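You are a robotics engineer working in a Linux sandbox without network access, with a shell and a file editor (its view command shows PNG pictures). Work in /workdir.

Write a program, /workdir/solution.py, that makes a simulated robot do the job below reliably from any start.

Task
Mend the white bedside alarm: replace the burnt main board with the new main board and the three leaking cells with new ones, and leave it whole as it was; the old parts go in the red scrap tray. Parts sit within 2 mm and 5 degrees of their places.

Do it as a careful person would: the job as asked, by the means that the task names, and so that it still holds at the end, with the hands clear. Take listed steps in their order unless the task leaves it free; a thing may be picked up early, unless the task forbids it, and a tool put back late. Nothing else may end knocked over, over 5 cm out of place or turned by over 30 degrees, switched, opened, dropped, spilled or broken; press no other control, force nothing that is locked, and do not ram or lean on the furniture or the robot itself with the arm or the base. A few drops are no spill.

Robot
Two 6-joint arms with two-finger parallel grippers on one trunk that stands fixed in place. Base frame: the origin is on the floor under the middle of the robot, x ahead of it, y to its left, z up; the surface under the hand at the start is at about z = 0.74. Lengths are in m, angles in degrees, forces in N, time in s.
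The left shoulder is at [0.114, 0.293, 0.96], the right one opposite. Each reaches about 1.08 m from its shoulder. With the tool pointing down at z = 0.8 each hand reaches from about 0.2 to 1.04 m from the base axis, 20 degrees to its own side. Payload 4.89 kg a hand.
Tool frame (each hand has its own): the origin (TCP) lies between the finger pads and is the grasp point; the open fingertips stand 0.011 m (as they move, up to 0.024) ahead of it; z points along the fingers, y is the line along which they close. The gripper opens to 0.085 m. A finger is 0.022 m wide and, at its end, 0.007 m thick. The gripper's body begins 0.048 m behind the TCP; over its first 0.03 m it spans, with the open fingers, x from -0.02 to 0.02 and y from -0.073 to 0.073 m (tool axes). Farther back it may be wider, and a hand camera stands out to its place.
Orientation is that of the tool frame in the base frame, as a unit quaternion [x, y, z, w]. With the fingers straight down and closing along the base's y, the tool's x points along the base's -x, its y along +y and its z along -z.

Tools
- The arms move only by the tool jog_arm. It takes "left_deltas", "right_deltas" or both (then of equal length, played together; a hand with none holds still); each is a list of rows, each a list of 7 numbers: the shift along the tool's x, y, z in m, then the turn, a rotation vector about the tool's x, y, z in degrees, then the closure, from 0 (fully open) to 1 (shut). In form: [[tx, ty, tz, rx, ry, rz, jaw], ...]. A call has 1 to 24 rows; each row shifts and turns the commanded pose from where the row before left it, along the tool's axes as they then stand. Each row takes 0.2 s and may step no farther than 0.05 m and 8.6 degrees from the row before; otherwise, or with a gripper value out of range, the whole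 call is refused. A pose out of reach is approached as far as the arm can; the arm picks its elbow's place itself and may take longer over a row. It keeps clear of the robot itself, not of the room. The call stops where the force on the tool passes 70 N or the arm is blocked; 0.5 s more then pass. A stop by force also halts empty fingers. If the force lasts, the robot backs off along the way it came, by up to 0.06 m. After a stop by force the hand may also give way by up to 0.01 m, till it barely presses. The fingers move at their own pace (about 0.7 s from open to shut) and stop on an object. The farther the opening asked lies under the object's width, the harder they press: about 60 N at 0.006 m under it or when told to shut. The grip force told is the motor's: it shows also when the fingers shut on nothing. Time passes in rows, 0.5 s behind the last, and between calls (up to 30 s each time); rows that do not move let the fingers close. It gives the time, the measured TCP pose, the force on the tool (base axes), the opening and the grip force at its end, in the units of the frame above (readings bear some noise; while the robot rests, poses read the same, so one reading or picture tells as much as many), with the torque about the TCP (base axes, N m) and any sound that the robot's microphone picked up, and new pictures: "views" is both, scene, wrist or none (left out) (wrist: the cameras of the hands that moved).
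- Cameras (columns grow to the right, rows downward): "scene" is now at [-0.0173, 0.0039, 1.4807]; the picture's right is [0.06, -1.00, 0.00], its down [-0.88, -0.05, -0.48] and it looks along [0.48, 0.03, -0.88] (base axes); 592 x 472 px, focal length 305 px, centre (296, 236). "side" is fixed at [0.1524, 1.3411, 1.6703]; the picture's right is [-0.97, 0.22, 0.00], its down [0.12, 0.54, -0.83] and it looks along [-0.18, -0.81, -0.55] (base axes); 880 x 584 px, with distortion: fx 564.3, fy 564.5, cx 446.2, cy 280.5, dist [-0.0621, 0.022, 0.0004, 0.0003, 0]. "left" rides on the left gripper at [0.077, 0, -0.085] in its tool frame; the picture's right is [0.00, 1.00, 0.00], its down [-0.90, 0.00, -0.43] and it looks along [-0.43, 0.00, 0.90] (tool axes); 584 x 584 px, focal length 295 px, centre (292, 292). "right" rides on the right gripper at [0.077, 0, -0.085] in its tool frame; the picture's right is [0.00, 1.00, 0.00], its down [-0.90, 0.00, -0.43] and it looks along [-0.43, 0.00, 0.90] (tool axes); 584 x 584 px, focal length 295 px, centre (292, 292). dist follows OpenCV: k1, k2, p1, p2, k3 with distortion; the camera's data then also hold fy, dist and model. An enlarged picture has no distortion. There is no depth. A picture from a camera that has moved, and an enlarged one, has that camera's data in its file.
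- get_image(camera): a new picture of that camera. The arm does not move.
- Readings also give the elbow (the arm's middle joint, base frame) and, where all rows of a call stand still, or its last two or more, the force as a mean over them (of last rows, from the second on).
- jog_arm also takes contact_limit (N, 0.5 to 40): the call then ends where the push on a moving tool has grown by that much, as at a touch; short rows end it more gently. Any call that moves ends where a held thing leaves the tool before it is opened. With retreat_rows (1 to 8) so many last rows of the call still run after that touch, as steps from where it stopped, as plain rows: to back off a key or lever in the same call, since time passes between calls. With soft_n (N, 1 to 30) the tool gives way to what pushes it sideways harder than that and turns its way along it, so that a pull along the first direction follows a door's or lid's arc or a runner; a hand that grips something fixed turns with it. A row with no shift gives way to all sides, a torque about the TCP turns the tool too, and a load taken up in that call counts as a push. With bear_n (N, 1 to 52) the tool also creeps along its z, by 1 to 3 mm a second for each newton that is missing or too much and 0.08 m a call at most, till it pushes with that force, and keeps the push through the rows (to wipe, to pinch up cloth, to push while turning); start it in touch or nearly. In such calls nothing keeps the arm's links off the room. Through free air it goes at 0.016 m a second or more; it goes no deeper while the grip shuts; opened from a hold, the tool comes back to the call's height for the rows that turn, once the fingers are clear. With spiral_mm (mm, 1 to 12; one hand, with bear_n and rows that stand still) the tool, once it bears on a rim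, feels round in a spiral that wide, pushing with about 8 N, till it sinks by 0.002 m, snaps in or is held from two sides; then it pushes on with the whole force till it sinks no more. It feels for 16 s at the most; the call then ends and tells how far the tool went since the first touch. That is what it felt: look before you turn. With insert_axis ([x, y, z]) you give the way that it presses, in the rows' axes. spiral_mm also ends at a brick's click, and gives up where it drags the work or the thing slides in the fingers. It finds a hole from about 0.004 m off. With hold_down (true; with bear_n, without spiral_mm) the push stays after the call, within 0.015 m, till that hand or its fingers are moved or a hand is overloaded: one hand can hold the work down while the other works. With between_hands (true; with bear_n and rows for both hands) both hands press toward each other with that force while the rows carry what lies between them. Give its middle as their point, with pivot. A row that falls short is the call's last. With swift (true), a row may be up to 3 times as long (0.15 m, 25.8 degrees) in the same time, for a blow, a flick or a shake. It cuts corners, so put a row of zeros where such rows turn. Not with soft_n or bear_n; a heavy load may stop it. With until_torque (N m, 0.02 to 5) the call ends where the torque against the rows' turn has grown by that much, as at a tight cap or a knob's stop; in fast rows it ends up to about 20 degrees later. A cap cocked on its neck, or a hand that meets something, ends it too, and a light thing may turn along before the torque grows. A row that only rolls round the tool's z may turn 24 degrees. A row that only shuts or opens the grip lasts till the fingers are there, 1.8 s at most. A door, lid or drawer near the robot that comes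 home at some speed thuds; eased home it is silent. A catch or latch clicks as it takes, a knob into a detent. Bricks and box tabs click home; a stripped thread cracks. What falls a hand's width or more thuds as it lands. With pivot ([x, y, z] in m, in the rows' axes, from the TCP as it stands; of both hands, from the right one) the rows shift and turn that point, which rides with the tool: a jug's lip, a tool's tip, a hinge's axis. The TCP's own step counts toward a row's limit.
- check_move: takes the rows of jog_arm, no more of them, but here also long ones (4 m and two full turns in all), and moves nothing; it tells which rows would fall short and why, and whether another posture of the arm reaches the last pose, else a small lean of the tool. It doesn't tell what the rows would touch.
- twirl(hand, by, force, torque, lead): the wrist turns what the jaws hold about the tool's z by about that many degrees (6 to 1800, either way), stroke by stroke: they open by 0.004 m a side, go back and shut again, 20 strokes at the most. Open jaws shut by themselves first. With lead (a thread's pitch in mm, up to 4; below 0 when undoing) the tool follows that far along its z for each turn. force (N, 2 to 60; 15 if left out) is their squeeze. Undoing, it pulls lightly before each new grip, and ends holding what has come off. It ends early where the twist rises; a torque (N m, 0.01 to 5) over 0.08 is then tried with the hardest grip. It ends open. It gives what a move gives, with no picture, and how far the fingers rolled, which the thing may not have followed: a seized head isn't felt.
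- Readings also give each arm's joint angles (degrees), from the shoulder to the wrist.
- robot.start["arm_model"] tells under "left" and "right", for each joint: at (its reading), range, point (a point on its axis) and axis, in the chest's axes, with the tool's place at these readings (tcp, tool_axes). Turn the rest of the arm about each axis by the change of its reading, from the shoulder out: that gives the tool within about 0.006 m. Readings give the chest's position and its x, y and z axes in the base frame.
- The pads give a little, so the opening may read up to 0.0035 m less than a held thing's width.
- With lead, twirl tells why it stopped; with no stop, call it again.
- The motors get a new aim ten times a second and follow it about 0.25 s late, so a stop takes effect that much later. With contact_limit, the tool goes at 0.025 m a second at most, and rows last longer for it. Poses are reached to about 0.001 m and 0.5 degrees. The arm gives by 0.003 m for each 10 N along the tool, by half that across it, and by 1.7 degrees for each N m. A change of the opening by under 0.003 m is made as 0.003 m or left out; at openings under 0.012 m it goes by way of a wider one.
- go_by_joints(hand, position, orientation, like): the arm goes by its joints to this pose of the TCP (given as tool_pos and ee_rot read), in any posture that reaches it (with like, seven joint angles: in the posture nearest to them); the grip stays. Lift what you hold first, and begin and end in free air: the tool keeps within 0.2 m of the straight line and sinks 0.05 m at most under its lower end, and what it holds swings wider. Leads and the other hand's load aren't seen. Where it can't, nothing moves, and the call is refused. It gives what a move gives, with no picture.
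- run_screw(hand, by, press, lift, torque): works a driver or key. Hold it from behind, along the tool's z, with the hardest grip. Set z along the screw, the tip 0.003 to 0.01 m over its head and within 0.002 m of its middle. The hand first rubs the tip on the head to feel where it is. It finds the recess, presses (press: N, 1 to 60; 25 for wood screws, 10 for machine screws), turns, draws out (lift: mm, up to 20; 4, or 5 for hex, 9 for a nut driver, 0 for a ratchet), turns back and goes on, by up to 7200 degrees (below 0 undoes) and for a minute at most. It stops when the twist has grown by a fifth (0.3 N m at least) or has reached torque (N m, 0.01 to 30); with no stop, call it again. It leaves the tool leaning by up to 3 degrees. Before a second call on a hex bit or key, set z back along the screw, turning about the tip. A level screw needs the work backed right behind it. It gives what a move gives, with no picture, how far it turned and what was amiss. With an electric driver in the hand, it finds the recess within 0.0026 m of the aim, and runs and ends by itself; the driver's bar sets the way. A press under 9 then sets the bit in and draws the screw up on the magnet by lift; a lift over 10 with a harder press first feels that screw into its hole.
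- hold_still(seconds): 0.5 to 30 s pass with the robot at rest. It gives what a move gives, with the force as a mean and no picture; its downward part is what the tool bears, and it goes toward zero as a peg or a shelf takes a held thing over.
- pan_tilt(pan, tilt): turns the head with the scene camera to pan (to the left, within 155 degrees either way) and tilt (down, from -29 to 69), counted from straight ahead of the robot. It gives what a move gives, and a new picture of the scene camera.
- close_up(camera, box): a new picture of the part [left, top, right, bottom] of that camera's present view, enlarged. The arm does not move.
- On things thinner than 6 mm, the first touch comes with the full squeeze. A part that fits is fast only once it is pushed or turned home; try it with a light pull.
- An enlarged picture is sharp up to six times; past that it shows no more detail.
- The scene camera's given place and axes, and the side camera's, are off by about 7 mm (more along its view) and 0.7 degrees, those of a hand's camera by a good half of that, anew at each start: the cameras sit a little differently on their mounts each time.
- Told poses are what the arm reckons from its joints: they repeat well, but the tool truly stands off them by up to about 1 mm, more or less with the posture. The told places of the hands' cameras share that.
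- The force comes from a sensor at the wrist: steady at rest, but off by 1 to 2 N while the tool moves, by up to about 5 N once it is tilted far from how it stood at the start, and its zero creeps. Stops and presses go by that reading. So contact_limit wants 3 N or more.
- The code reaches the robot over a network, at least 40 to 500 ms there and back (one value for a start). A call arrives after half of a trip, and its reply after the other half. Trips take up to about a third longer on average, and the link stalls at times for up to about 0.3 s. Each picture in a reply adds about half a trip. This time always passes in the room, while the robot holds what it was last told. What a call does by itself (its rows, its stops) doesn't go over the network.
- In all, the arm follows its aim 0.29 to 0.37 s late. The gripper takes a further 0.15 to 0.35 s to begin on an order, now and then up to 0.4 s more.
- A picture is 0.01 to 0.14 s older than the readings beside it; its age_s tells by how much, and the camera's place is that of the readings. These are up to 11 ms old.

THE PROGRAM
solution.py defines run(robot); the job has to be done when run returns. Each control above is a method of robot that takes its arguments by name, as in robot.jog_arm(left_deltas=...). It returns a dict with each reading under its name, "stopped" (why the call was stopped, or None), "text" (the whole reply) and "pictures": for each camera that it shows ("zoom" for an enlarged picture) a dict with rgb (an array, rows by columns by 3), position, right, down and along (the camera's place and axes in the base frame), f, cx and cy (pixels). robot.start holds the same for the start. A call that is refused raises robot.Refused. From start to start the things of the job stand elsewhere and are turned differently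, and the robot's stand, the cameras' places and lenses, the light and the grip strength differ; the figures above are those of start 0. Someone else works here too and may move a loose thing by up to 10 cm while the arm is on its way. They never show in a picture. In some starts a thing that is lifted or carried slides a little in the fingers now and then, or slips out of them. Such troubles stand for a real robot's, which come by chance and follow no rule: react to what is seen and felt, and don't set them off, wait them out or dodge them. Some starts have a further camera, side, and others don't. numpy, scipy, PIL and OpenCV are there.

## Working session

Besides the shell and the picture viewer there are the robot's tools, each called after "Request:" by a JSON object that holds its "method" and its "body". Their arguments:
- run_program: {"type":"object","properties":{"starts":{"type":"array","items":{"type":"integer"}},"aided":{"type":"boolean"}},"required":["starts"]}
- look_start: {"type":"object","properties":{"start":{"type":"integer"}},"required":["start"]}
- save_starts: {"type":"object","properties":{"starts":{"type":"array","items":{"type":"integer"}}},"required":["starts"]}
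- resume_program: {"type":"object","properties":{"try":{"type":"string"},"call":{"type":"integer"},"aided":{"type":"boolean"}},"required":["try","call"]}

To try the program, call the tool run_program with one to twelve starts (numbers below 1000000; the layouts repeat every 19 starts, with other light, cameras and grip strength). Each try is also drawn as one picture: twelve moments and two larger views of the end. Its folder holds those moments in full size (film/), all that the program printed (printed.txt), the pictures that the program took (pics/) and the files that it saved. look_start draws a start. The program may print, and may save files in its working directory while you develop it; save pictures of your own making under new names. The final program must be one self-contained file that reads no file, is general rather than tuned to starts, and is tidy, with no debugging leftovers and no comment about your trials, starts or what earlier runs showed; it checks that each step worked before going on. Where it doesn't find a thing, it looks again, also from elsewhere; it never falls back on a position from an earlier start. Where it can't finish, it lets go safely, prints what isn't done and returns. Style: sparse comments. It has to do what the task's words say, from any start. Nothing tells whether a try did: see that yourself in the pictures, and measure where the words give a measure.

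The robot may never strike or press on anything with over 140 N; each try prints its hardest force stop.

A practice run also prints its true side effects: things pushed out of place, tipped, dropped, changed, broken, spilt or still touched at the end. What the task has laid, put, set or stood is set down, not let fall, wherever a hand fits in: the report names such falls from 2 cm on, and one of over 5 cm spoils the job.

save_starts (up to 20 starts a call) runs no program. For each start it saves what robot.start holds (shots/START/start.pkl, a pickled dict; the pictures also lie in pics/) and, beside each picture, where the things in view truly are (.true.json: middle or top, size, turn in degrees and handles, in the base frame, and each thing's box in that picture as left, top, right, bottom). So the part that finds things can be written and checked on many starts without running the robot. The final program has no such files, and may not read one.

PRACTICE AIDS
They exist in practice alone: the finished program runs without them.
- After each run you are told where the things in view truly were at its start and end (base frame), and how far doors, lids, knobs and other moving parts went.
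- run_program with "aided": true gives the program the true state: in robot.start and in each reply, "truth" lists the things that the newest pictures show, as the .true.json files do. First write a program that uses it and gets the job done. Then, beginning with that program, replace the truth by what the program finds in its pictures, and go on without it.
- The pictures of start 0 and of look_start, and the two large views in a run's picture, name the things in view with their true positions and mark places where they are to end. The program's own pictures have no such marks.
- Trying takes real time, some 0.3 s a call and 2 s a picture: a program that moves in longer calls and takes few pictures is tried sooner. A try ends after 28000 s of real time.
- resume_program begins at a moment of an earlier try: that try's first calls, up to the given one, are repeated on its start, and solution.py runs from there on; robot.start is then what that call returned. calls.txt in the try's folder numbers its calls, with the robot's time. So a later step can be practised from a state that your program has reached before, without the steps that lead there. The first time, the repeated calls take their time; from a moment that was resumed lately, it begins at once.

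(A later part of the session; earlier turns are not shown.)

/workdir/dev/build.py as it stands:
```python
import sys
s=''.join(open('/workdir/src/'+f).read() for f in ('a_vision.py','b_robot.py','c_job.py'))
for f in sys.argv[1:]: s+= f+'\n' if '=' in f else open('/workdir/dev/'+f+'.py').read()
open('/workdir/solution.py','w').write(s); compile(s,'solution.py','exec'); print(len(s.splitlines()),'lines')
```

```bash
cd /workdir && sed -n 1,470p src/c_job.py
```

```text
# The job

class Grip:
    """A way to take a part: the tool's pose in the part's frame and the widths."""

    def __init__(self, pose, width, opening):
        self.pose, self.width, self.opening = pose, width, opening


class Part:
    """A thing on the table.

    seat: its pose in the clock; rest: height of its origin over what it lies on; carry: that
    height when it is carried; room: the half length and width that it and the fingers need.
    """

    def __init__(self, name, shape, grips=(), seat=None, rest=0.0, carry=0.036, room=(0.04, 0.04)):
        self.name, self.shape, self.grips, self.seat = name, shape, grips, seat
        self.rest, self.carry, self.room = rest, carry, room
        self.pose = self.width = None
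        self.loose = self.fitted = False
        self.shunned = []

    def outline(self, margin=0.0):
        box = self.shape.box + np.array([[-1], [1]]) * [margin, margin, 0]
        return apply(self.pose, lattice(*box.T))


def grips_across(z, width, opening, places):
    return [Grip(grip_at(x, 0, z, width), width, opening) for x in places]


def leaning_grips(z, width, yaw):
    poses = [grip_at(0.006 * s, 0, z, width, lean=20 * s, along=0.011 * s) for s in (1, -1)]
    return [Grip(frame(yaw=yaw) @ pose, width, width + 0.007) for pose in poses]


CELL_GRIPS = (grips_across(-0.0043, 0.0105, 0.017, [0])
              + [Grip(grip_at(0, y, -0.004, 0.0445, yaw=90), 0.0445, 0.053) for y in (0.0075, -0.0075)]
              + grips_across(-0.0043, 0.0105, 0.015, [0.016, -0.016, 0.026, -0.026])
              + leaning_grips(-0.0043, 0.0105, 0) + leaning_grips(-0.0043, 0.0445, 90))
BOARD_GRIPS = grips_across(-0.0035, 0.034, 0.043, [0, 0.01, -0.01])
# A board that lies flat is too thin to be taken by its edges.
BUZZER_GRIPS = [Grip(BUZZER @ grip_at(x, 0, -0.0055, 0.012), 0.012, 0.019) for x in (-0.003, -0.007)]
LID_GRIPS = grips_across(0.004, 0.055, 0.07, [0, 0.02, -0.02])
SHELL_GRIPS = grips_across(0.0062, 0.07, WIDE, [0, 0.03, -0.03])
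CLOCK_GRIPS = grips_across(0.004, 0.07, WIDE, [0.044, -0.044])

# While the left hand holds the grille end, the right one leans away from it.
CELL_PULL = Grip(frame(roll=-10) @ CELL_GRIPS[0].pose, 0.0105, 0.016)
BOARD_PULL = Grip(grip_at(0.003, 0, -0.002, 0.034, lean=12), 0.034, 0.042)
SHELL_PULL = Grip(grip_at(-0.052, 0, 0.005, 0.07, lean=24, along=0.011), 0.07, WIDE)
HOLD = grip_at(-0.053, 0, 0.013, 0.07, lean=-60)
# Case and shell are flush: only a corner of the fingertips can take the case alone, and the
# other corner then juts out under it. So the clock is lifted for that, and set down upright.
PINCH, UPRIGHT_PINCH = (grip_at(-0.0675, 0, 0.006, 0.07, lean=lean, along=0.011) for lean in (-55, -10))
PINCH_LIFT = 0.019
LEFT_HAND_ROOM = np.array([[[-0.135, -0.085], [-0.03, 0.085]], [[-0.205, -0.045], [-0.135, 0.045]]])
HOLD_FORCE, PULL_LIMIT, PUSH_LIMIT = 30, 50, 56

LYING = spread(0.01, 0.01, 0.01, 15, 15, 10)
LYING_CELL = spread(0.01, 0.01, 0.01, 0, 15, 10)
SLIDE = 0.0022
AIMS = 0.001 * np.array([(0, 0), (0, 0), (0, 0), (1, 0), (-1, 0), (0, 1), (0, -1)])
TRAY_FLOOR, BOARD_STAND = 0.004, 0.008
BOARD_SPOTS, CELL_SPOTS = (0.046, 0.01, -0.02, -0.046), (-0.056, -0.03, -0.004, 0.022, 0.05)
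WORK_AREA = 0.5, 0, 0.75
MOUNT_ERROR = spread(0.005, 0.005, 0.005, 0.6, 0.6, 0.6)
MATCH, CELL_MATCH, GOOD_FIT, SURE_FIT = 0.25, 0.33, 0.6, 0.7


class Repair:
    def __init__(self, robot):
        self.link = Link(robot)
        self.left = Hand(self.link, 'left', frame(0.42, 0.58, 1.05, 180) @ POINTING_DOWN)
        self.right = Hand(self.link, 'right', frame(0.42, -0.33, 1.05, 180) @ POINTING_DOWN)
        self.floor = 0.74 + MAT_THICKNESS
        self.clock = Part('clock', CLOSED_CLOCK, CLOCK_GRIPS, carry=0.005, room=(0.085, 0.055))
        self.tray = Part('scrap tray', TRAY)
        self.lid = Part('lid', LID, LID_GRIPS, LID_SEAT, carry=0.044, room=(0.05, 0.055))
        self.shell = Part('back shell', SHELL, SHELL_GRIPS, SHELL_SEAT, room=(0.09, 0.06))
        self.old_board = Part('burnt board', OLD_BOARD, BOARD_GRIPS, BOARD_SEAT, rest=0.002)
        self.new_board = Part('new board', NEW_BOARD, BOARD_GRIPS, BOARD_SEAT, rest=0.002)
        self.old_cells, self.new_cells = (
            [Part(f'{age} cell {n}', shape, CELL_GRIPS, seat, Cylinder.RADIUS, 0.0495)
             for n, seat in enumerate(CELL_SEATS, 1)]
            for age, shape in (('old', OLD_CELL), ('new', NEW_CELL)))
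        self.parts = [self.clock, self.tray, self.lid, self.shell, self.old_board,
                      self.new_board, *self.old_cells, *self.new_cells]
        for part in (self.lid, self.shell, self.old_board, *self.old_cells):
            part.fitted = True
        self.mat = self.scene = self.obstacles = None
        self.scene_mount = self.clock_moved = np.eye(4)
        self.lookalikes = []
        self.left_at_clock, self.left_zero, self.hold_needed = False, 0.0, True
        self.scrapped = {}

    # Moving about

    def travel(self, hand, goal):
        """Lifts the hand clear, then takes it straight to a pose."""
        if hand.part:
            short = self.carrying(hand, hand.pose @ hand.held)[2, 3] - hand.pose[2, 3]
        else:
            short = self.floor + 0.075 - hand.pose[2, 3]
        if short > 0.002:
            hand.move(raised(hand.pose, short), 0.015)
        hand.move(hand.arm.within_roll(goal))

    def over(self, goal):
        """The pose from which an empty hand looks at a grip and goes down to it."""
        return at_height(goal, max(goal[2, 3] + 0.055, self.floor + 0.078))

    def carrying(self, hand, pose):
        """The hand's pose that has its part over this pose, at carrying height."""
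        return at_height(pose, self.floor + hand.part.carry + hand.jut(pose)) @ inv(hand.held)

    def left_away(self):
        left = self.left
        if self.left_at_clock and left.push > self.left_zero:
            left.load(self.left_zero + 2)
        self.left_at_clock = False
        left.set_opening(WIDE)
        self.travel(left, left.rest)

    def right_aside(self):
        hand = self.right
        goal = frame(self.mat[0, 3], min(self.clock.pose[1, 3], self.mat[1, 3]) - 0.3,
                     self.floor + 0.13, heading(self.clock.pose))
        if hand.pose[1, 3] > goal[1, 3] + 0.02:
            self.travel(hand, self.carrying(hand, goal) if hand.part else goal @ POINTING_DOWN)

    def make_way_for(self, hand):
        if hand is self.right:
            self.left_away()
        elif self.right.part:
            self.right_aside()
        else:
            self.travel(self.right, self.right.rest)

    def can_grip(self, hand, pose, margin=0):
        return hand.arm.reaches(pose, margin) and hand.arm.reaches(self.over(pose), margin)

    # Finding things

    def others(self, part):
        return [other for other in self.parts if other.loose and other is not part]

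    def scene_views(self, centre, size):
        """Enlarged pictures of the head camera that cover a stretch of the table."""
        views, count = [], int(np.ceil(size[1] / 0.36))
        behind = [(self.mat, np.array([[-1, 0.22, -0.02], [1, 0.5, 0.5]]))]
        for n in range(count):
            ys = centre[1] + size[1] * (np.array([n, n + 1]) / count - 0.5)
            corners = lattice(centre[0] + np.array([-0.5, 0.5]) * size[0], ys, self.floor)
            picture = self.link.close_up('scene', self.scene.window(corners))
            views.append(View(picture, behind).remounted(self.scene_mount))
        cast = colour_cast(views, self.mat)
        for view in views:
            view.cast = cast
        return views

    def match(self, part, views, guess, radius, heights):
        """Takes the best match in these pictures as the part's pose, if it is good enough."""
        taken = [(other.pose, 1.1 * other.shape.box) for other in self.others(part)
                 if other.grips is part.grips or {other, part} == {self.clock, self.shell}]
        taken += [(self.clock.pose @ other.seat, 1.1 * other.shape.box) for other in self.parts
                  if other.fitted and other.shape is part.shape]
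        taken += [(self.tray.pose @ pose, 1.2 * other.shape.box) for other, pose in self.scrapped.items()
                  if other.shape is part.shape]
        views = [view.without(taken + self.lookalikes) for view in views]
        turn = 90 if part in (self.clock, self.tray, self.lid) and part.loose else 180
        pose, score = max((search(part.shape, views, at_height(guess, self.floor + z), radius, turn)
                           for z in heights), key=lambda found: found[1])
        found = score > (CELL_MATCH if part.grips is CELL_GRIPS else MATCH)
        if found:
            part.pose, part.loose = pose, True
        return found

    def find_mat(self):
        guess = frame(0.5, 0.1, self.floor, -90)
        for pan, tilt in ((0, 58), (20, 50), (-20, 50)):
            picture = self.link.call('pan_tilt', pan=pan, tilt=tilt)['pictures']['scene']
            self.scene, self.scene_mount = View(picture), np.eye(4)
            self.mat, score = max((search(MAT, [View(picture, cast=cast)], guess, 0.3, 60)
                                   for cast in LIKELY_CASTS), key=lambda found: found[1])
            if score > 0.15:
                return
        raise Trouble('the work mat is not to be seen')

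    def balance_colours(self, hand):
        above = frame(*self.mat[:2, 3], self.floor + 0.25, 180) @ POINTING_DOWN
        self.travel(hand, hand.arm.within_reach(above))
        hand.cast = colour_cast([hand.photo()], self.mat)

    def survey(self):
        for hand in (self.right, self.left):
            self.travel(hand, hand.rest)
        self.find_mat()
        views = self.scene_views(self.mat[:2, 3], (0.48, 1.04))
        self.balance_colours(self.right)
        for part, z in ((self.clock, 0), (self.tray, 0), (self.new_board, BOARD_STAND),
                        *((cell, 0.003) for cell in self.new_cells)):
            if not self.match(part, views, self.mat, 0.5 if part in self.new_cells else 0.36, [z]):
                part.pose = self.mat
                self.find(self.right, part, 2)
        self.calibrate(self.right)
        seen = search(CLOSED_CLOCK, views, self.clock.pose, 0.05, 6)[0]
        error = frame(*(self.clock.pose - seen)[:2, 3])
        self.scene_mount = inv(self.scene.pose) @ error @ self.scene.pose
        self.scene = self.scene.remounted(self.scene_mount)
        self.mat = at_height(error @ self.mat, self.floor)
        for part in self.others(self.clock):
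            part.pose = error @ part.pose
        self.map_obstacles([view.remounted(self.scene_mount) for view in views])
        self.make_way_for(self.left)
        self.balance_colours(self.left)
        self.calibrate(self.left)
        self.left_away()

    def map_obstacles(self, views):
        """Notes what stands on the mat besides the clock and the tray; cells may hide their holders."""
        xs, ys = (self.mat[i, 3] + np.arange(-0.4, 0.4, 0.002) for i in (0, 1))
        points = raster(xs, ys, self.floor)[:, :, 0]
        covered = Plan(views, xs, ys, self.floor).obstacles() & (depth(self.mat, MAT.box, points) > 0.02)
        known = [(part.pose, part.shape.box + np.array([[-1], [1]]) * [0.02, 0.02, 0.003])
                 for part in (self.clock, self.tray, *self.new_cells)]
        covered &= np.any([view.without(known).shows(points) for view in views], 0)
        holders = [apply(cell.pose, patch(-0.018, 0.018, -0.009, 0.009)) for cell in self.new_cells]
        self.obstacles = np.vstack([points[::2, ::2][covered[::2, ::2]], *holders])

    def find(self, hand, part, effort):
        """Looks for a part that is not where it was; the more effort, the farther off it begins."""
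        heights = [part.rest]
        if part not in (self.clock, self.tray):
            heights = part.rest + np.array([0, -MAT_THICKNESS, 0.01, 0.028])
        last = levelled(part.pose)

        def seen_from(place, radius):
            if not hand.part:
                above = frame(*place[:2, 3], self.floor + 0.2, heading(hand.pose)) @ POINTING_DOWN
                self.travel(hand, hand.arm.within_reach(above))
            guess = frame(*place[:2, 3], 0, heading(last))
            return self.match(part, [hand.photo()], guess, radius, heights)

        if effort == 0 and self.match(part, [hand.photo()], last, 0.13, heights):
            return
        self.make_way_for(hand)
        if effort <= 1 and seen_from(last, 0.2):
            return
        if hand.part:
            self.right_aside()
        else:
            self.travel(hand, hand.rest)
        if effort <= 2:
            views = self.scene_views(self.mat[:2, 3], (0.48, 1.04))
            middle = frame(*self.mat[:3, 3], heading(last))
            if (self.match(part, views, last, 0.15, heights)
                    or self.match(part, views, middle, 0.5, heights[:1])):
                return
        if not any(seen_from(self.mat @ frame(x, -0.03), 0.22) for x in (0.35, 0.1, -0.15)):
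            raise Trouble(f'the {part.name} is not to be found')

    def spot(self, hand, part, least_share):
        """Measures a part that is near its last pose; gives the picture if it is there."""
        view = hand.photo(part.outline(0.014))
        if self.left_at_clock and hand is self.right:
            view = view.without(self.left.blinds())
        near = (0.015, 10) if part in (self.clock, self.tray) else (0.018, 30)
        pose, score = search(part.shape, [view], levelled(part.pose), *near)
        found = score > MATCH
        if part is self.clock:
            rims = ((0, 0), (0.0016, 0), (-0.0016, 0), (0, 0.0016), (0, -0.0016))
            guesses = [guess @ frame(*rim) for guess in (pose, part.pose) for rim in rims]
            pose, share = best_fit(part.shape, [view], guesses, LEVEL + spread(z=0.0005), reach=0.0012)
            pose, found = at_height(pose, self.floor), score > MATCH / 2 and share > least_share
        if not found:
            return None
        part.pose = pose
        return view

    def locate(self, hand, part, standpoint):
        """Looks at a part from a standpoint that goes with its pose, until the two agree."""
        effort = 0
        for _ in range(8):
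            before = part.pose
            self.travel(hand, hand.arm.within_reach(standpoint(before)))
            view = self.spot(hand, part, SURE_FIT if effort < 3 else GOOD_FIT)
            if view is None:
                self.find(hand, part, effort)
                effort += 1
            elif apart(levelled(before), part.pose)[0] < 0.012 and apart(before, part.pose)[1] < 40:
                return view
        raise Trouble(f'the {part.name} cannot be made out')

    def calibrate(self, hand):
        """Feels the clock's height and works out from four pictures how the camera sits."""
        clock = self.clock

        def standpoint(turn, x, y, height):
            upright = frame(*clock.pose[:2, 3], self.floor + height, 180)
            upright = upright @ frame(yaw=turn - hand.arm.roll(upright @ POINTING_DOWN))
            return hand.arm.within_reach(upright @ frame(-x, -y) @ POINTING_DOWN)

        for effort in range(4):
            self.travel(hand, standpoint(0, 0.03, 0, 0.2))
            if not self.match(clock, [hand.photo(clock.outline(0.04))], clock.pose, 0.04, [0]):
                self.find(hand, clock, effort)
                continue
            hand.set_opening(0.016)
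            top = clock.pose @ LID_SEAT @ grip_at(0, 0, 0.015, 0.016)
            top = at_height(frame(*top[:2, 3], 0, heading(hand.pose)) @ POINTING_DOWN, top[2, 3])
            self.travel(hand, raised(top, 0.025))
            error = hand.lower(raised(top, -0.012)) - 0.012
            self.travel(hand, raised(top, 0.04))
            hand.set_opening(WIDE)
            if abs(error) > 0.01:
                continue
            if hand is self.right:
                self.floor += error
                clock.pose = at_height(clock.pose, self.floor)
            else:
                hand.bias -= error
            views = []
            for stand in ((75, 0.03, 0, 0.14), (0, 0.05, -0.06, 0.22),
                          (0, 0.02, 0.05, 0.11), (-75, 0.03, 0, 0.14)):
                self.travel(hand, standpoint(*stand))
                views.append(hand.photo(clock.outline(0.015)))
            outline = Shape((0.15, 0.07, 0.041), [rectangle(0.15, 0.07, 0.026),
                                                  rectangle(0.075, 0.055, 0.041, 0.014)], ())
            pose, _, rough = fit(outline, views, clock.pose, LEVEL, MOUNT_ERROR, reach=0.012)
            views = [view.remounted(rough) for view in views]
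            pose, share, fine = fit(CLOSED_CLOCK, views, pose, LEVEL, MOUNT_ERROR, reach=0.001)
            if share > 0.8:
                clock.pose, hand.mount = pose, hand.mount @ rough @ fine
                return
        raise Trouble(f'the {hand.name} camera cannot be calibrated')

    # Room on the mat

    def clutter(self, part, pose, room):
        """How much is in the way of a part at this pose; 1 or more if it cannot lie there."""
        ground = apply(pose, patch(-room[0], room[0], -room[1], room[1], step=0.007))
        taken = np.zeros(len(ground), bool)
        for other in self.others(part):
            taken |= depth(other.pose, other.shape.box, ground) > -0.006
        covered = np.sum(depth(pose, np.array([[-1], [1]]) * room, self.obstacles) > 0)
        overhang = int(depth(self.mat, MAT.box, apply(pose, lattice(*part.shape.box.T))).min() < 0.004)
        return overhang + taken.any() + taken.mean() + min(covered / 6, 1) + covered / 500

    def free_place(self, hand, part, reserved=()):
        """A bare place on the mat, in the right hand's reach and out of the left hand's way."""
        kept = [(self.clock.pose, box) for box in LEFT_HAND_ROOM if self.hold_needed] + list(reserved)
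        footprint = patch(*part.shape.box[:, 0], *part.shape.box[:, 1], step=0.01)
        yaws = [heading(self.clock.pose), *(heading(self.mat) + np.array([0, 25, -25, -55, -90]))]
        costs = []
        for x, y, _ in patch(-0.28, 0.28, -0.125, 0.125, step=0.018):
            for yaw in yaws:
                pose = frame(*apply(self.mat, [x, y, part.rest]), yaw)
                if any(apart(pose, place)[0] < 0.04 for place in part.shunned):
                    continue
                in_way = max([-0.02] + [depth(*room, apply(pose, footprint)).max() for room in kept])
                stretch = max(0, norm(pose[:2, 3] - self.right.arm.points[0, :2]) - 0.8)
                cost = (20 * self.clutter(part, pose, part.room) + (50 * in_way + 1) ** 2 + 3 * stretch
                        + apart(pose, part.pose)[0] + 0.001 * abs(wrap(yaw - yaws[0])))
                costs.append((cost, pose))
        later = part.grips[0].pose
        now = inv(hand.held) if hand.part is part else later
        for _, pose in sorted(costs, key=lambda entry: entry[0]):
            if self.can_grip(hand, pose @ now, 4) and self.can_grip(self.right, pose @ later, 4):
                return pose
        raise Trouble(f'there is no place for the {part.name}')

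    def reachable(self, pose, margin):
        """Whether the hands reach the clock at this pose, with a margin at the elbows."""
        cells = [pose @ seat @ CELL_GRIPS[0].pose for seat in CELL_SEATS[::2]]
        if not all(self.can_grip(self.right, grip, margin) for grip in cells):
            return False
        wrist = apply(inv(self.mat) @ pose @ HOLD, [0, 0, -0.3])
        return not self.hold_needed or (wrist[1] < 0.3 - 0.005 * margin and all(
            self.left.arm.reaches(pose @ grip, margin) for grip in (HOLD, PINCH)))

    def hemmed_in(self, pose):
        """How far things stand into the left hand's room if the clock lies at this pose."""
        if not self.hold_needed:
            return 0.0
        ground = apply(pose, np.vstack([patch(*box.T.ravel(), step=0.01) for box in LEFT_HAND_ROOM]))
        return max(depth(other.pose, other.shape.box, ground).max() for other in self.others(self.clock))

    def make_room(self, margin=-2):
        """Turns or shifts the clock a little if a hand cannot get at it."""
        clock, start = self.clock, self.clock.pose
        if self.reachable(start, margin) and self.hemmed_in(start) < 0.012:
            return
        moves = lattice(np.arange(-4, 5) * 0.025, np.arange(-4, 5) * 0.025, np.arange(-6, 7) * 8.0)
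        for x, y, turn in sorted(moves, key=lambda move: np.hypot(*move[:2]) + abs(move[2]) / 700):
            halfway, goal = (start @ frame(t * x, t * y, 0, t * turn) for t in (0.5, 1))
            if (self.clutter(clock, halfway, (0.07, 0.03)) < 1
                    and self.clutter(clock, goal, clock.room) < 1
                    and self.hemmed_in(goal) < 0.003 and self.reachable(goal, 4)):
                return self.move_clock(goal)
        if not self.reachable(start, -2):
            raise Trouble('the hands have no room at the clock')

    def move_clock(self, pose):
        clock, start = self.clock, self.clock.pose
        in_reach = all(self.can_grip(self.right, at @ clock.grips[0].pose, 4) for at in (start, pose))
        hand = self.right if in_reach and not self.right.part else self.left
        self.transfer(hand, clock, lambda: pose)
        self.clock_moved = self.clock_moved @ inv(start) @ pose

    # Taking and putting

    def take(self, hand, part, pose, grip, slack):
        """Goes down to a grip and shuts the fingers; False if something is in the way."""
        goal = hand.arm.within_roll(pose)
        hand.set_opening(grip.opening)
        self.travel(hand, self.over(goal))
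        gap = hand.lower(goal)
        if gap < slack:
            hand.settle(raised(goal, gap + 0.0007 if gap else 0))
            if hand.squeeze(grip.width):
                held = inv(hand.pose) @ part.pose
                held[1, 3] = inv(grip.pose)[1, 3]
                hand.part, hand.held, part.width, part.loose = part, held, grip.width, False
                return True
            hand.set_opening(grip.opening)
        self.travel(hand, self.over(goal))
        return False

    def fit_lying(self, shape, guess, views):
        """Fits a part that may lie high or aslant; if it is nearly flat, it is taken as flat."""
        sight = guess[:3, 3] - views[0].pose[:3, 3]
        free = LYING_CELL if isinstance(shape, Cylinder) else LYING
        guesses = [frame(*sight * rise / sight[2]) @ guess @ frame(pitch=pitch)
                   for rise in (0, -0.006, 0.006, -0.012, 0.012) for pitch in (0, -22, 22)]
        pose, share = best_fit(shape, views, guesses, free)
        flat, flat_share, _ = fit(shape, views, levelled(pose), LEVEL + spread(z=0.002), reach=0.001)
        if apart(pose, levelled(pose))[1] > (8 if flat_share > share - 0.05 else 3):
            return pose, share
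        grounds = [-MAT_THICKNESS, 0] + [BOARD_STAND] * (shape is NEW_BOARD)
        for z in self.floor - shape.box[0, 2] + np.array(grounds):
            if abs(flat[2, 3] - z) < 0.003:
                flat = fit(shape, views, at_height(flat, z), LEVEL + spread(z=0.0002), reach=0.0015)[0]
        return flat, share

    def facing(self, hand, part):
        return hand.arm.within_reach(self.over(levelled(part.pose) @ part.grips[0].pose))

    def measure_loose(self, hand, part):
        """The full pose of a loose part, from a picture from its side and one from its grip."""
        def beside(pose, aside):
            pose = levelled(pose)
            inward = 1 if apply(inv(pose), WORK_AREA)[1] > 0 else -1
            return self.over(pose @ frame(-0.04, aside * inward) @ part.grips[0].pose)

        self.lookalikes = []
        for attempt in range(6):
            side = self.locate(hand, part, partial(beside, aside=0.045 - 0.02 * (attempt % 2)))
            self.travel(hand, self.facing(hand, part))
            views = [side, hand.photo(part.outline(0.014))]
            if part is self.clock:
                pose, share, _ = fit(part.shape, views, part.pose, reach=0.0012)
            else:
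                pose, share = self.fit_lying(part.shape, part.pose, views)
            if part.shape is NEW_BOARD:
                turned = self.fit_lying(part.shape, part.pose @ frame(yaw=180), views)
                if turned[1] > share:
```

```bash
cd /workdir && sed -n 471,940p src/c_job.py
```

```text
                    pose, share = turned
            if part.shape is NEW_CELL and not shows_plus_signs(views, pose):
                turned = part.pose @ frame(Cylinder.MINUS + Cylinder.BAND, yaw=180)
                pose, share = self.fit_lying(part.shape, turned, views)
                if not shows_plus_signs(views, pose):
                    share = 0
            if share > GOOD_FIT:
                part.pose = pose
                return
            if attempt % 2:
                self.lookalikes.append((part.pose, 1.1 * part.shape.box))
        raise Trouble(f'the {part.name} cannot be measured')

    def crowded(self, part, grip):
        """Whether the open fingers would come down on another part."""
        finger = patch(-0.012, 0.012, grip.opening / 2, grip.opening / 2 + 0.008, step=0.003)
        fingers = apply(part.pose @ grip.pose, np.vstack([finger, -finger]))
        return any(depth(other.pose, other.shape.box, fingers).max() > 0 for other in self.others(part)
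                   if other is not self.tray)

    def in_tray(self, part):
        place = part.pose[:3, 3]
        return depth(self.tray.pose, TRAY.box, place) > 0.004 and place[2] < self.floor + 0.024

    def pick_up(self, hand, part):
        """Takes up a loose part; an old one that turns out to lie in the tray is left there."""
        tried = []
        for _ in range(len(part.grips) + 3):
            self.make_way_for(hand)
            hand.set_opening(part.grips[0].opening)
            before = part.pose
            self.measure_loose(hand, part)
            if part.shape in (OLD_CELL, OLD_BOARD) and self.in_tray(part):
                return
            pose, slack, grips = part.pose, 0.0025, part.grips
            if grips is CELL_GRIPS:
                slope = abs(pose[2, 0])
                pose, slack = levelled(pose), slack + 0.008 * slope
                grips = [grip for grip in grips if slope < 0.12 or grip.width < 0.02]
            elif grips is BOARD_GRIPS and pose[2, 3] < self.floor + 0.005:
                grips = BUZZER_GRIPS
            in_reach = [grip for grip in grips if self.can_grip(hand, pose @ grip.pose, -1)]
            if hand is self.right and not in_reach:
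                self.park(self.left, part)
                continue
            grips = in_reach or grips
            if apart(before, part.pose)[0] > 0.005 or all(grip in tried for grip in grips):
                tried = []
            grip = min((g for g in grips if g not in tried), key=lambda g: self.crowded(part, g))
            tried.append(grip)
            if abs(wrap(heading(hand.pose) - heading(pose))) > 90:
                self.travel(hand, self.facing(hand, part))
            zero = hand.force
            if self.take(hand, part, pose @ grip.pose, grip, slack) and self.comes_free(hand, zero):
                self.travel(hand, self.carrying(hand, hand.pose @ hand.held))
                return
        raise Trouble(f'the {part.name} cannot be gripped')

    def comes_free(self, hand, zero):
        """Lifts a little, and lets go again if something fixed is pinched along with the part."""
        hand.shift(0.004)
        if norm(hand.force - zero) < 6:
            return True
        hand.shift(-0.004)
        hand.part.loose = True
        self.let_go(hand)
        return False

    def let_go(self, hand):
        part, hand.part = hand.part, None
        part.pose = hand.pose @ hand.held
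        hand.set_opening(min(WIDE, part.width + 0.006))
        self.travel(hand, self.over(hand.pose))

    def set_down(self, hand, pose):
        """Lowers the held part to a pose and lets go; False if it meets something early."""
        landing = min((pose @ frame(pitch=pitch) for pitch in (0, 7, -7, 14, -14)), key=hand.jut)
        part, above = hand.part, self.carrying(hand, landing)
        self.travel(hand, above)
        if hand.lower(raised(landing @ inv(hand.held), hand.jut(landing) - 0.012)) > 0.019:
            self.travel(hand, above)
            return False
        self.let_go(hand)
        part.pose, part.loose = pose, True
        return True

    def transfer(self, hand, part, place):
        """Brings a part to a place, picking it up again if it slips on the way."""
        for _ in range(6):
            try:
                if hand.part is not part:
                    self.pick_up(hand, part)
                if hand.part is not part:
                    return
                pose = place()
                if self.set_down(hand, pose):
                    return
                part.shunned.append(pose)
            except Slipped as slip:
                self.dropped(slip.hand, slip.part)
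        raise Trouble(f'the {part.name} cannot be set down')

    def dropped(self, hand, part):
        part.pose, part.loose = at_height(levelled(part.pose), self.floor + part.rest), True
        hand.set_opening(part.grips[0].opening)
        self.travel(hand, self.over(hand.pose))

    def park(self, hand, part, reserved=()):
        self.make_way_for(hand)
        self.transfer(hand, part, partial(self.free_place, hand, part, reserved))

    def scrap(self, part):
        self.transfer(self.right, part, partial(self.tray_place, part))
        self.scrapped[part], part.loose = inv(self.tray.pose) @ part.pose, False

    def across_tray(self, pose):
        """The pose turned across the tray, with the hand's camera away from the left hand."""
        yaw = heading(pose) + 90
        return frame(*pose[:3, 3], yaw + 180 * round((heading(self.clock.pose) - yaw) / 180))

    def tray_place(self, part):
        """A free place on the tray's floor."""
        if apply(inv(self.clock.pose), self.tray.pose[:3, 3])[0] < 0.05:
            self.left_away()
        self.locate(self.right, self.tray,
                    lambda pose: self.carrying(self.right, self.across_tray(pose) @ frame(-0.03)))
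        used = [*self.scrapped.values(), *(inv(self.tray.pose) @ pose for pose in part.shunned)]
        xs = BOARD_SPOTS if part is self.old_board else CELL_SPOTS
        spots = [frame(x, y, TRAY_FLOOR + part.rest) for y in (0, 0.025, -0.025) for x in xs]
        spot = max(spots, key=lambda spot: min([0.02] + [apart(spot, other)[0] for other in used]))
        return self.across_tray(self.tray.pose @ spot)

    def check_tray(self):
        """Looks that the old parts lie in the tray, and brings back those that do not."""
        for _ in range(3):
            view = self.locate(self.right, self.tray,
                               lambda pose: self.across_tray(pose) @ grip_at(-0.03, 0, 0.09, WIDE))
            self.scrapped, missing = {}, []
            for part in (self.old_board, *self.old_cells):
                seen = self.match(part, [view], self.tray.pose, 0.08, [TRAY_FLOOR + part.rest])
                if seen and self.in_tray(part):
                    self.scrapped[part] = inv(self.tray.pose) @ part.pose
                else:
                    missing.append(part)
                part.loose = False
            if not missing:
                return
            for part in missing:
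                self.find(self.right, part, 1)
                self.scrap(part)
        raise Trouble('not all old parts are seen in the tray')

    # Taking apart

    def left_to_clock(self):
        """Brings the open left hand over the grille end and measures the clock from there."""
        for _ in range(4):
            self.left_away()
            self.make_room()
            self.right_aside()
            before = self.clock.pose
            self.locate(self.left, self.clock, lambda pose: pose @ raised(HOLD, 0.06))
            if apart(before, self.clock.pose)[0] < 0.02:
                self.left_zero = self.left.push
                return
        raise Trouble('the clock does not stay in its place')

    def hold_clock(self):
        left = self.left
        for _ in range(4):
            if self.left_at_clock:
                return
            self.left_to_clock()
            goal = self.clock.pose @ HOLD
            self.travel(left, self.over(goal))
            if left.lower(raised(goal, 0.001)) < 0.002:
                left.settle(goal)
                self.left_zero = left.push
                self.left_at_clock = left.squeeze(0.07)
        if not self.left_at_clock:
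            raise Trouble('the left hand cannot hold the clock')

    def bear_down(self, force):
        """The left hand presses the clock onto the mat, so that a pull does not lift it."""
        if self.left.push < self.left_zero + force:
            self.left.load(self.left_zero + force)

    def pull(self):
        """Pulls the gripped part up, harder and harder; tells whether it came out."""
        hand = self.right
        self.bear_down(HOLD_FORCE)
        zero, start = hand.push, hand.pose
        self.link.heard = ''
        hand.play(raised(start, 0.009), 0.002)
        while 3 < zero - hand.push < PULL_LIMIT and apart(start, hand.pose)[0] < 0.022:
            self.bear_down(zero - hand.push + 8)
            hand.shift(0.003)
        if 'pop' in self.link.heard or (abs(hand.push - zero) < 3 and self.left.width > 0.066):
            return True
        hand.load(zero)
        hand.lower(start)
        return False

    def take_fitted(self, part, grip):
        """The right hand grips a part in its seat, unless the left one had to leave meanwhile."""
        hand, clock, before = self.right, self.clock, self.clock.pose
        hand.set_opening(grip.opening)
        self.locate(hand, clock, lambda pose: self.over(pose @ part.seat @ grip.pose))
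        part.pose = clock.pose @ part.seat
        return (self.left_at_clock and apart(before, clock.pose)[0] < 0.007
                and self.take(hand, part, part.pose @ grip.pose, grip, 0.002))

    def slipped_in_pull(self, part):
        self.dropped(self.right, part)
        part.fitted = part.fitted and 'pop' not in self.link.heard
        part.loose = not part.fitted

    def pull_out(self, part, grip):
        """Takes a part out of its seat while the left hand holds the clock."""
        hand = self.right
        for _ in range(5):
            if not part.fitted:
                return
            self.hold_clock()
            self.bear_down(HOLD_FORCE)
            if self.take_fitted(part, grip):
                try:
                    part.fitted = not self.pull()
                    if part.fitted:
                        self.let_go(hand)
                    else:
                        self.travel(hand, self.carrying(hand, hand.pose @ hand.held))
                except Slipped:
                    self.slipped_in_pull(part)
            if part.fitted:
                self.right_aside()
                self.left_away()
        if part.fitted:
            raise Trouble(f'the {part.name} does not come out')

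    def pull_apart(self, pinch, step):
        """Lifts the clock by its shell, pinches the case and pulls; tells whether they parted."""
        left, right = self.left, self.right
        start = right.pose
        right.move(raised(start, PINCH_LIFT), 0.007)
        pinch = raised(pinch, right.pose[2, 3] - start[2, 3])
        left.move(pinch, 0.008)
        left.settle(pinch)
        if left.squeeze(0.07):
            zero = right.push
            right.play(raised(right.pose, 0.029), step)
            if 'pop' in self.link.heard or (abs(right.push - zero) < 3 and left.width > 0.066):
                return True
            right.load(zero)
        left.set_opening(WIDE)
        left.move(pinch @ frame(z=-0.025))
        right.lower(raised(start, -0.003))
        self.let_go(right)
        return False

    def part_shell(self, step):
        """One attempt at taking the shell off the case."""
        left, shell = self.left, self.shell
        self.left_to_clock()
        seen = self.clock.pose
        self.travel(left, raised(seen @ PINCH, PINCH_LIFT) @ frame(z=-0.025))
        self.left_at_clock, self.link.heard = True, ''
        try:
            if self.take_fitted(shell, SHELL_PULL):
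                shell.fitted = not self.pull_apart(seen @ PINCH, step)
            self.right_aside()
        except Slipped:
            self.slipped_in_pull(shell)
            self.right_aside()
        if left.opening < WIDE and left.width > 0.066:
            left.move(raised(seen @ UPRIGHT_PINCH, 0.008))
            left.lower(seen @ UPRIGHT_PINCH)
        self.left_at_clock = False
        self.left_away()

    def take_off_lid(self):
        self.make_room(1)
        self.shell.pose = self.clock.pose
        for_shell = self.free_place(self.right, self.shell), np.array([[-1], [1]]) * self.shell.room
        self.pull_out(self.lid, LID_GRIPS[0])
        self.clock.shape = OPEN_BAY
        self.park(self.right, self.lid, [for_shell])

    def scrap_cell(self, cell):
        self.pull_out(cell, CELL_PULL)
        self.scrap(cell)

    def take_off_shell(self):
        for step in (0.01, 0.01, 0.03, 0.03, 0.03):
            if self.shell.fitted:
                self.part_shell(step)
        if self.shell.fitted:
            raise Trouble('the back shell does not come off')
        self.clock.shape = CASE
        self.park(self.right, self.shell)

    def scrap_board(self):
        self.pull_out(self.old_board, BOARD_PULL)
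        self.hold_needed = False
        self.scrap(self.old_board)

    # Putting together

    def held_squarely(self):
        """Whether the right hand has its part the way that it is put in."""
        hand, part = self.right, self.right.part
        distance, angle = apart(inv(hand.held), part.grips[0].pose)
        return distance < (0.003 if part.shape is NEW_CELL else 0.035) and angle < 3.5

    def sunk_in_fingers(self):
        """How far the held part has slid down; without limit if it is not seen where it should be."""
        hand, part = self.right, self.right.part
        part.pose = hand.pose @ hand.held
        view = hand.photo(part.outline(0.008))
        view.blinds.pop()
        sunk, share = fit_in_fingers(part.shape, view, part.pose)
        return sunk if share > 0.4 and hand.width > part.width - 0.0015 else np.inf

    def press(self, zero, force, lowest):
        """Presses down until something snaps in; tells whether it did."""
        hand = self.right
        while 'snap' not in self.link.heard and hand.push - zero < force and hand.pose[2, 3] > lowest:
            hand.shift(-0.003)
        hand.load(zero)
        return 'snap' in self.link.heard

    def press_home(self, goal, lead, rim, force):
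        """Sets the held part on its seat and presses till it snaps in."""
        hand = self.right
        hand.move(raised(goal, lead), 0.008)
        hand.settle(raised(goal, lead))
        zero = hand.push
        self.link.heard = ''
        gap = hand.lower(at_height(hand.pose, goal[2, 3]))
        return gap <= rim and self.press(zero, force, goal[2, 3] - 0.003)

    def press_on_top(self, part):
        """Lets go of a part on its seat and presses it home with the shut fingers."""
        hand = self.right
        self.let_go(hand)
        part.pose = self.clock.pose @ part.seat
        top = part.pose @ grip_at(0, 0, 0.012, 0)
        hand.set_opening(0)
        self.travel(hand, self.over(top))
        zero = hand.push
        part.fitted = hand.lower(top) > 0 and self.press(zero, PUSH_LIMIT, top[2, 3])
        part.loose = not part.fitted
        self.travel(hand, self.over(top))

    def put_in(self, part, lead, rim, force, stand_off=np.eye(4)):
        """Fetches a part and fits it. It is clear of the seat at the height lead, and has
        missed if it touches above the height rim. From stand_off the clock can be seen."""
        hand, clock, seat = self.right, self.clock, part.seat
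        misses, slides, self.link.heard = 0, 0, ''
        for _ in range(10):
            if part.fitted:
                return
            try:
                if hand.part is not part:
                    self.pick_up(hand, part)
                self.make_way_for(hand)
                if not self.held_squarely():
                    part.shunned.append(part.pose)
                    self.park(hand, part)
                    continue
                self.locate(hand, clock, lambda pose: self.carrying(hand, pose @ stand_off @ seat))
                if not self.reachable(clock.pose, -2):
                    self.make_room()
                    continue
                self.travel(hand, self.carrying(hand, clock.pose @ seat))
                sunk = self.sunk_in_fingers()
                if sunk > SLIDE and slides < 2:
                    slides += 1
                    self.park(hand, part)
                    continue
                goal = clock.pose @ frame(*AIMS[misses % len(AIMS)]) @ seat @ inv(hand.held)
                early, push = np.clip(sunk, 0, 0.003), min(PUSH_LIMIT, force + 6 * misses)
                part.fitted = self.press_home(goal, lead + early, rim + early, push)
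                misses += 1
                if part.fitted:
                    self.let_go(hand)
                elif part in (self.shell, self.lid) and hand.pose[2, 3] < goal[2, 3] - 0.002:
                    self.press_on_top(part)
                elif misses % 2 == 0:
                    self.park(hand, part)
            except Slipped as slip:
                self.dropped(slip.hand, slip.part)
                if 'snap' in self.link.heard:
                    part.fitted, part.loose = True, False
        if not part.fitted:
            raise Trouble(f'the {part.name} does not go in')

    def fit_board(self):
        self.put_in(self.new_board, 0.009, 0.006, 25)

    def fit_shell(self):
        self.put_in(self.shell, 0.009, 0.0035, 50, frame(y=-0.087))
        self.clock.shape = OPEN_BAY

    def fit_cell(self, cell):
        self.put_in(cell, 0.012, 0.0072, 20)

    def fit_lid(self):
        self.put_in(self.lid, 0.015, 0.006, 45, frame(y=-0.06))
        self.clock.shape = CLOSED_CLOCK

    def finish(self):
        """Looks that the clock is whole, and puts it back if it had to be moved."""
        clock = self.clock
        self.locate(self.right, clock, lambda pose: pose @ grip_at(-0.02, 0, 0.1, WIDE))
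        home = clock.pose @ inv(self.clock_moved)
        moved = not np.allclose(self.clock_moved, np.eye(4))
        if moved and self.clutter(clock, home, clock.shape.box[1, :2]) < 1:
            self.move_clock(home)

    def steps(self):
        return ([('find the parts', self.survey), ('take off the lid', self.take_off_lid)]
                + [(f'scrap {cell.name}', partial(self.scrap_cell, cell)) for cell in self.old_cells]
                + [('take off the back shell', self.take_off_shell),
                   ('scrap the burnt board', self.scrap_board),
                   ('fit the new board', self.fit_board), ('fit the back shell', self.fit_shell)]
                + [(f'fit {cell.name}', partial(self.fit_cell, cell)) for cell in self.new_cells]
                + [('fit the lid', self.fit_lid), ('check the clock', self.finish),
                   ('check the tray', self.check_tray)])

    def withdraw(self):
        """Sets down what is held and takes both hands clear."""
        def park(hand):
            if hand.part and hand.part is not self.clock:
                self.park(hand, hand.part)

        def put_down(hand):
            if hand.part:
                hand.lower(at_height(hand.pose, self.floor))
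                self.let_go(hand)

        hands = self.left, self.right
        actions = [partial(action, hand) for hand in hands for action in (park, put_down)]
        for action in (*actions, self.left_away, partial(self.travel, self.right, self.right.rest)):
            try:
                action()
            except Trouble as trouble:
                print('While withdrawing:', trouble)


def run(robot):
    repair = Repair(robot)
    steps, setbacks = repair.steps(), 0
    while steps and setbacks < 3:
        name, step = steps[0]
        try:
            step()
            steps, setbacks = steps[1:], 0
        except (Trouble, ValueError) as trouble:
            print(f'Trouble in the step "{name}": {trouble}.')
            setbacks += 1
            repair.withdraw()
    repair.withdraw()
    print('Not done: ' + ', '.join(name for name, _ in steps) if steps else 'The clock is mended.')
```

```bash
cd /workdir && python3 dev/build.py && awk 'length>105{print FILENAME": "FNR": "length}' solution.py; python3 -m pyflakes solution.py 2>&1 | head; grep -n "open(\|pickle\|truth\|print(" solution.py; python3 - <<'E'
import ast,re
s=open('/workdir/solution.py').read()
t=ast.parse(s)
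names=set()
for n in ast.walk(t):
    if isinstance(n,(ast.FunctionDef,ast.ClassDef)): names.add(n.name)
for n in t.body:
    if isinstance(n,ast.Assign):
        for x in ast.walk(n.targets[0]):
            if isinstance(x,ast.Name): names.add(x.id)
for n in sorted(names):
    if len(re.findall(r'\b'+n+r'\b',s))<2: print('unused',n)
attrs=set(re.findall(r'self\.(\w+)',s))
for a in sorted(attrs):
    if len(re.findall(r'\b'+a+r'\b',s))<2: print('unused attr',a)
E
cp solution.py dev/solution_v10.py
```

```text
1650 lines
python3.13: No module named pyflakes
1634:                print('While withdrawing:', trouble)
1646:            print(f'Trouble in the step "{name}": {trouble}.')
1650:    print('Not done: ' + ', '.join(name for name, _ in steps) if steps else 'The clock is mended.')
unused run
```

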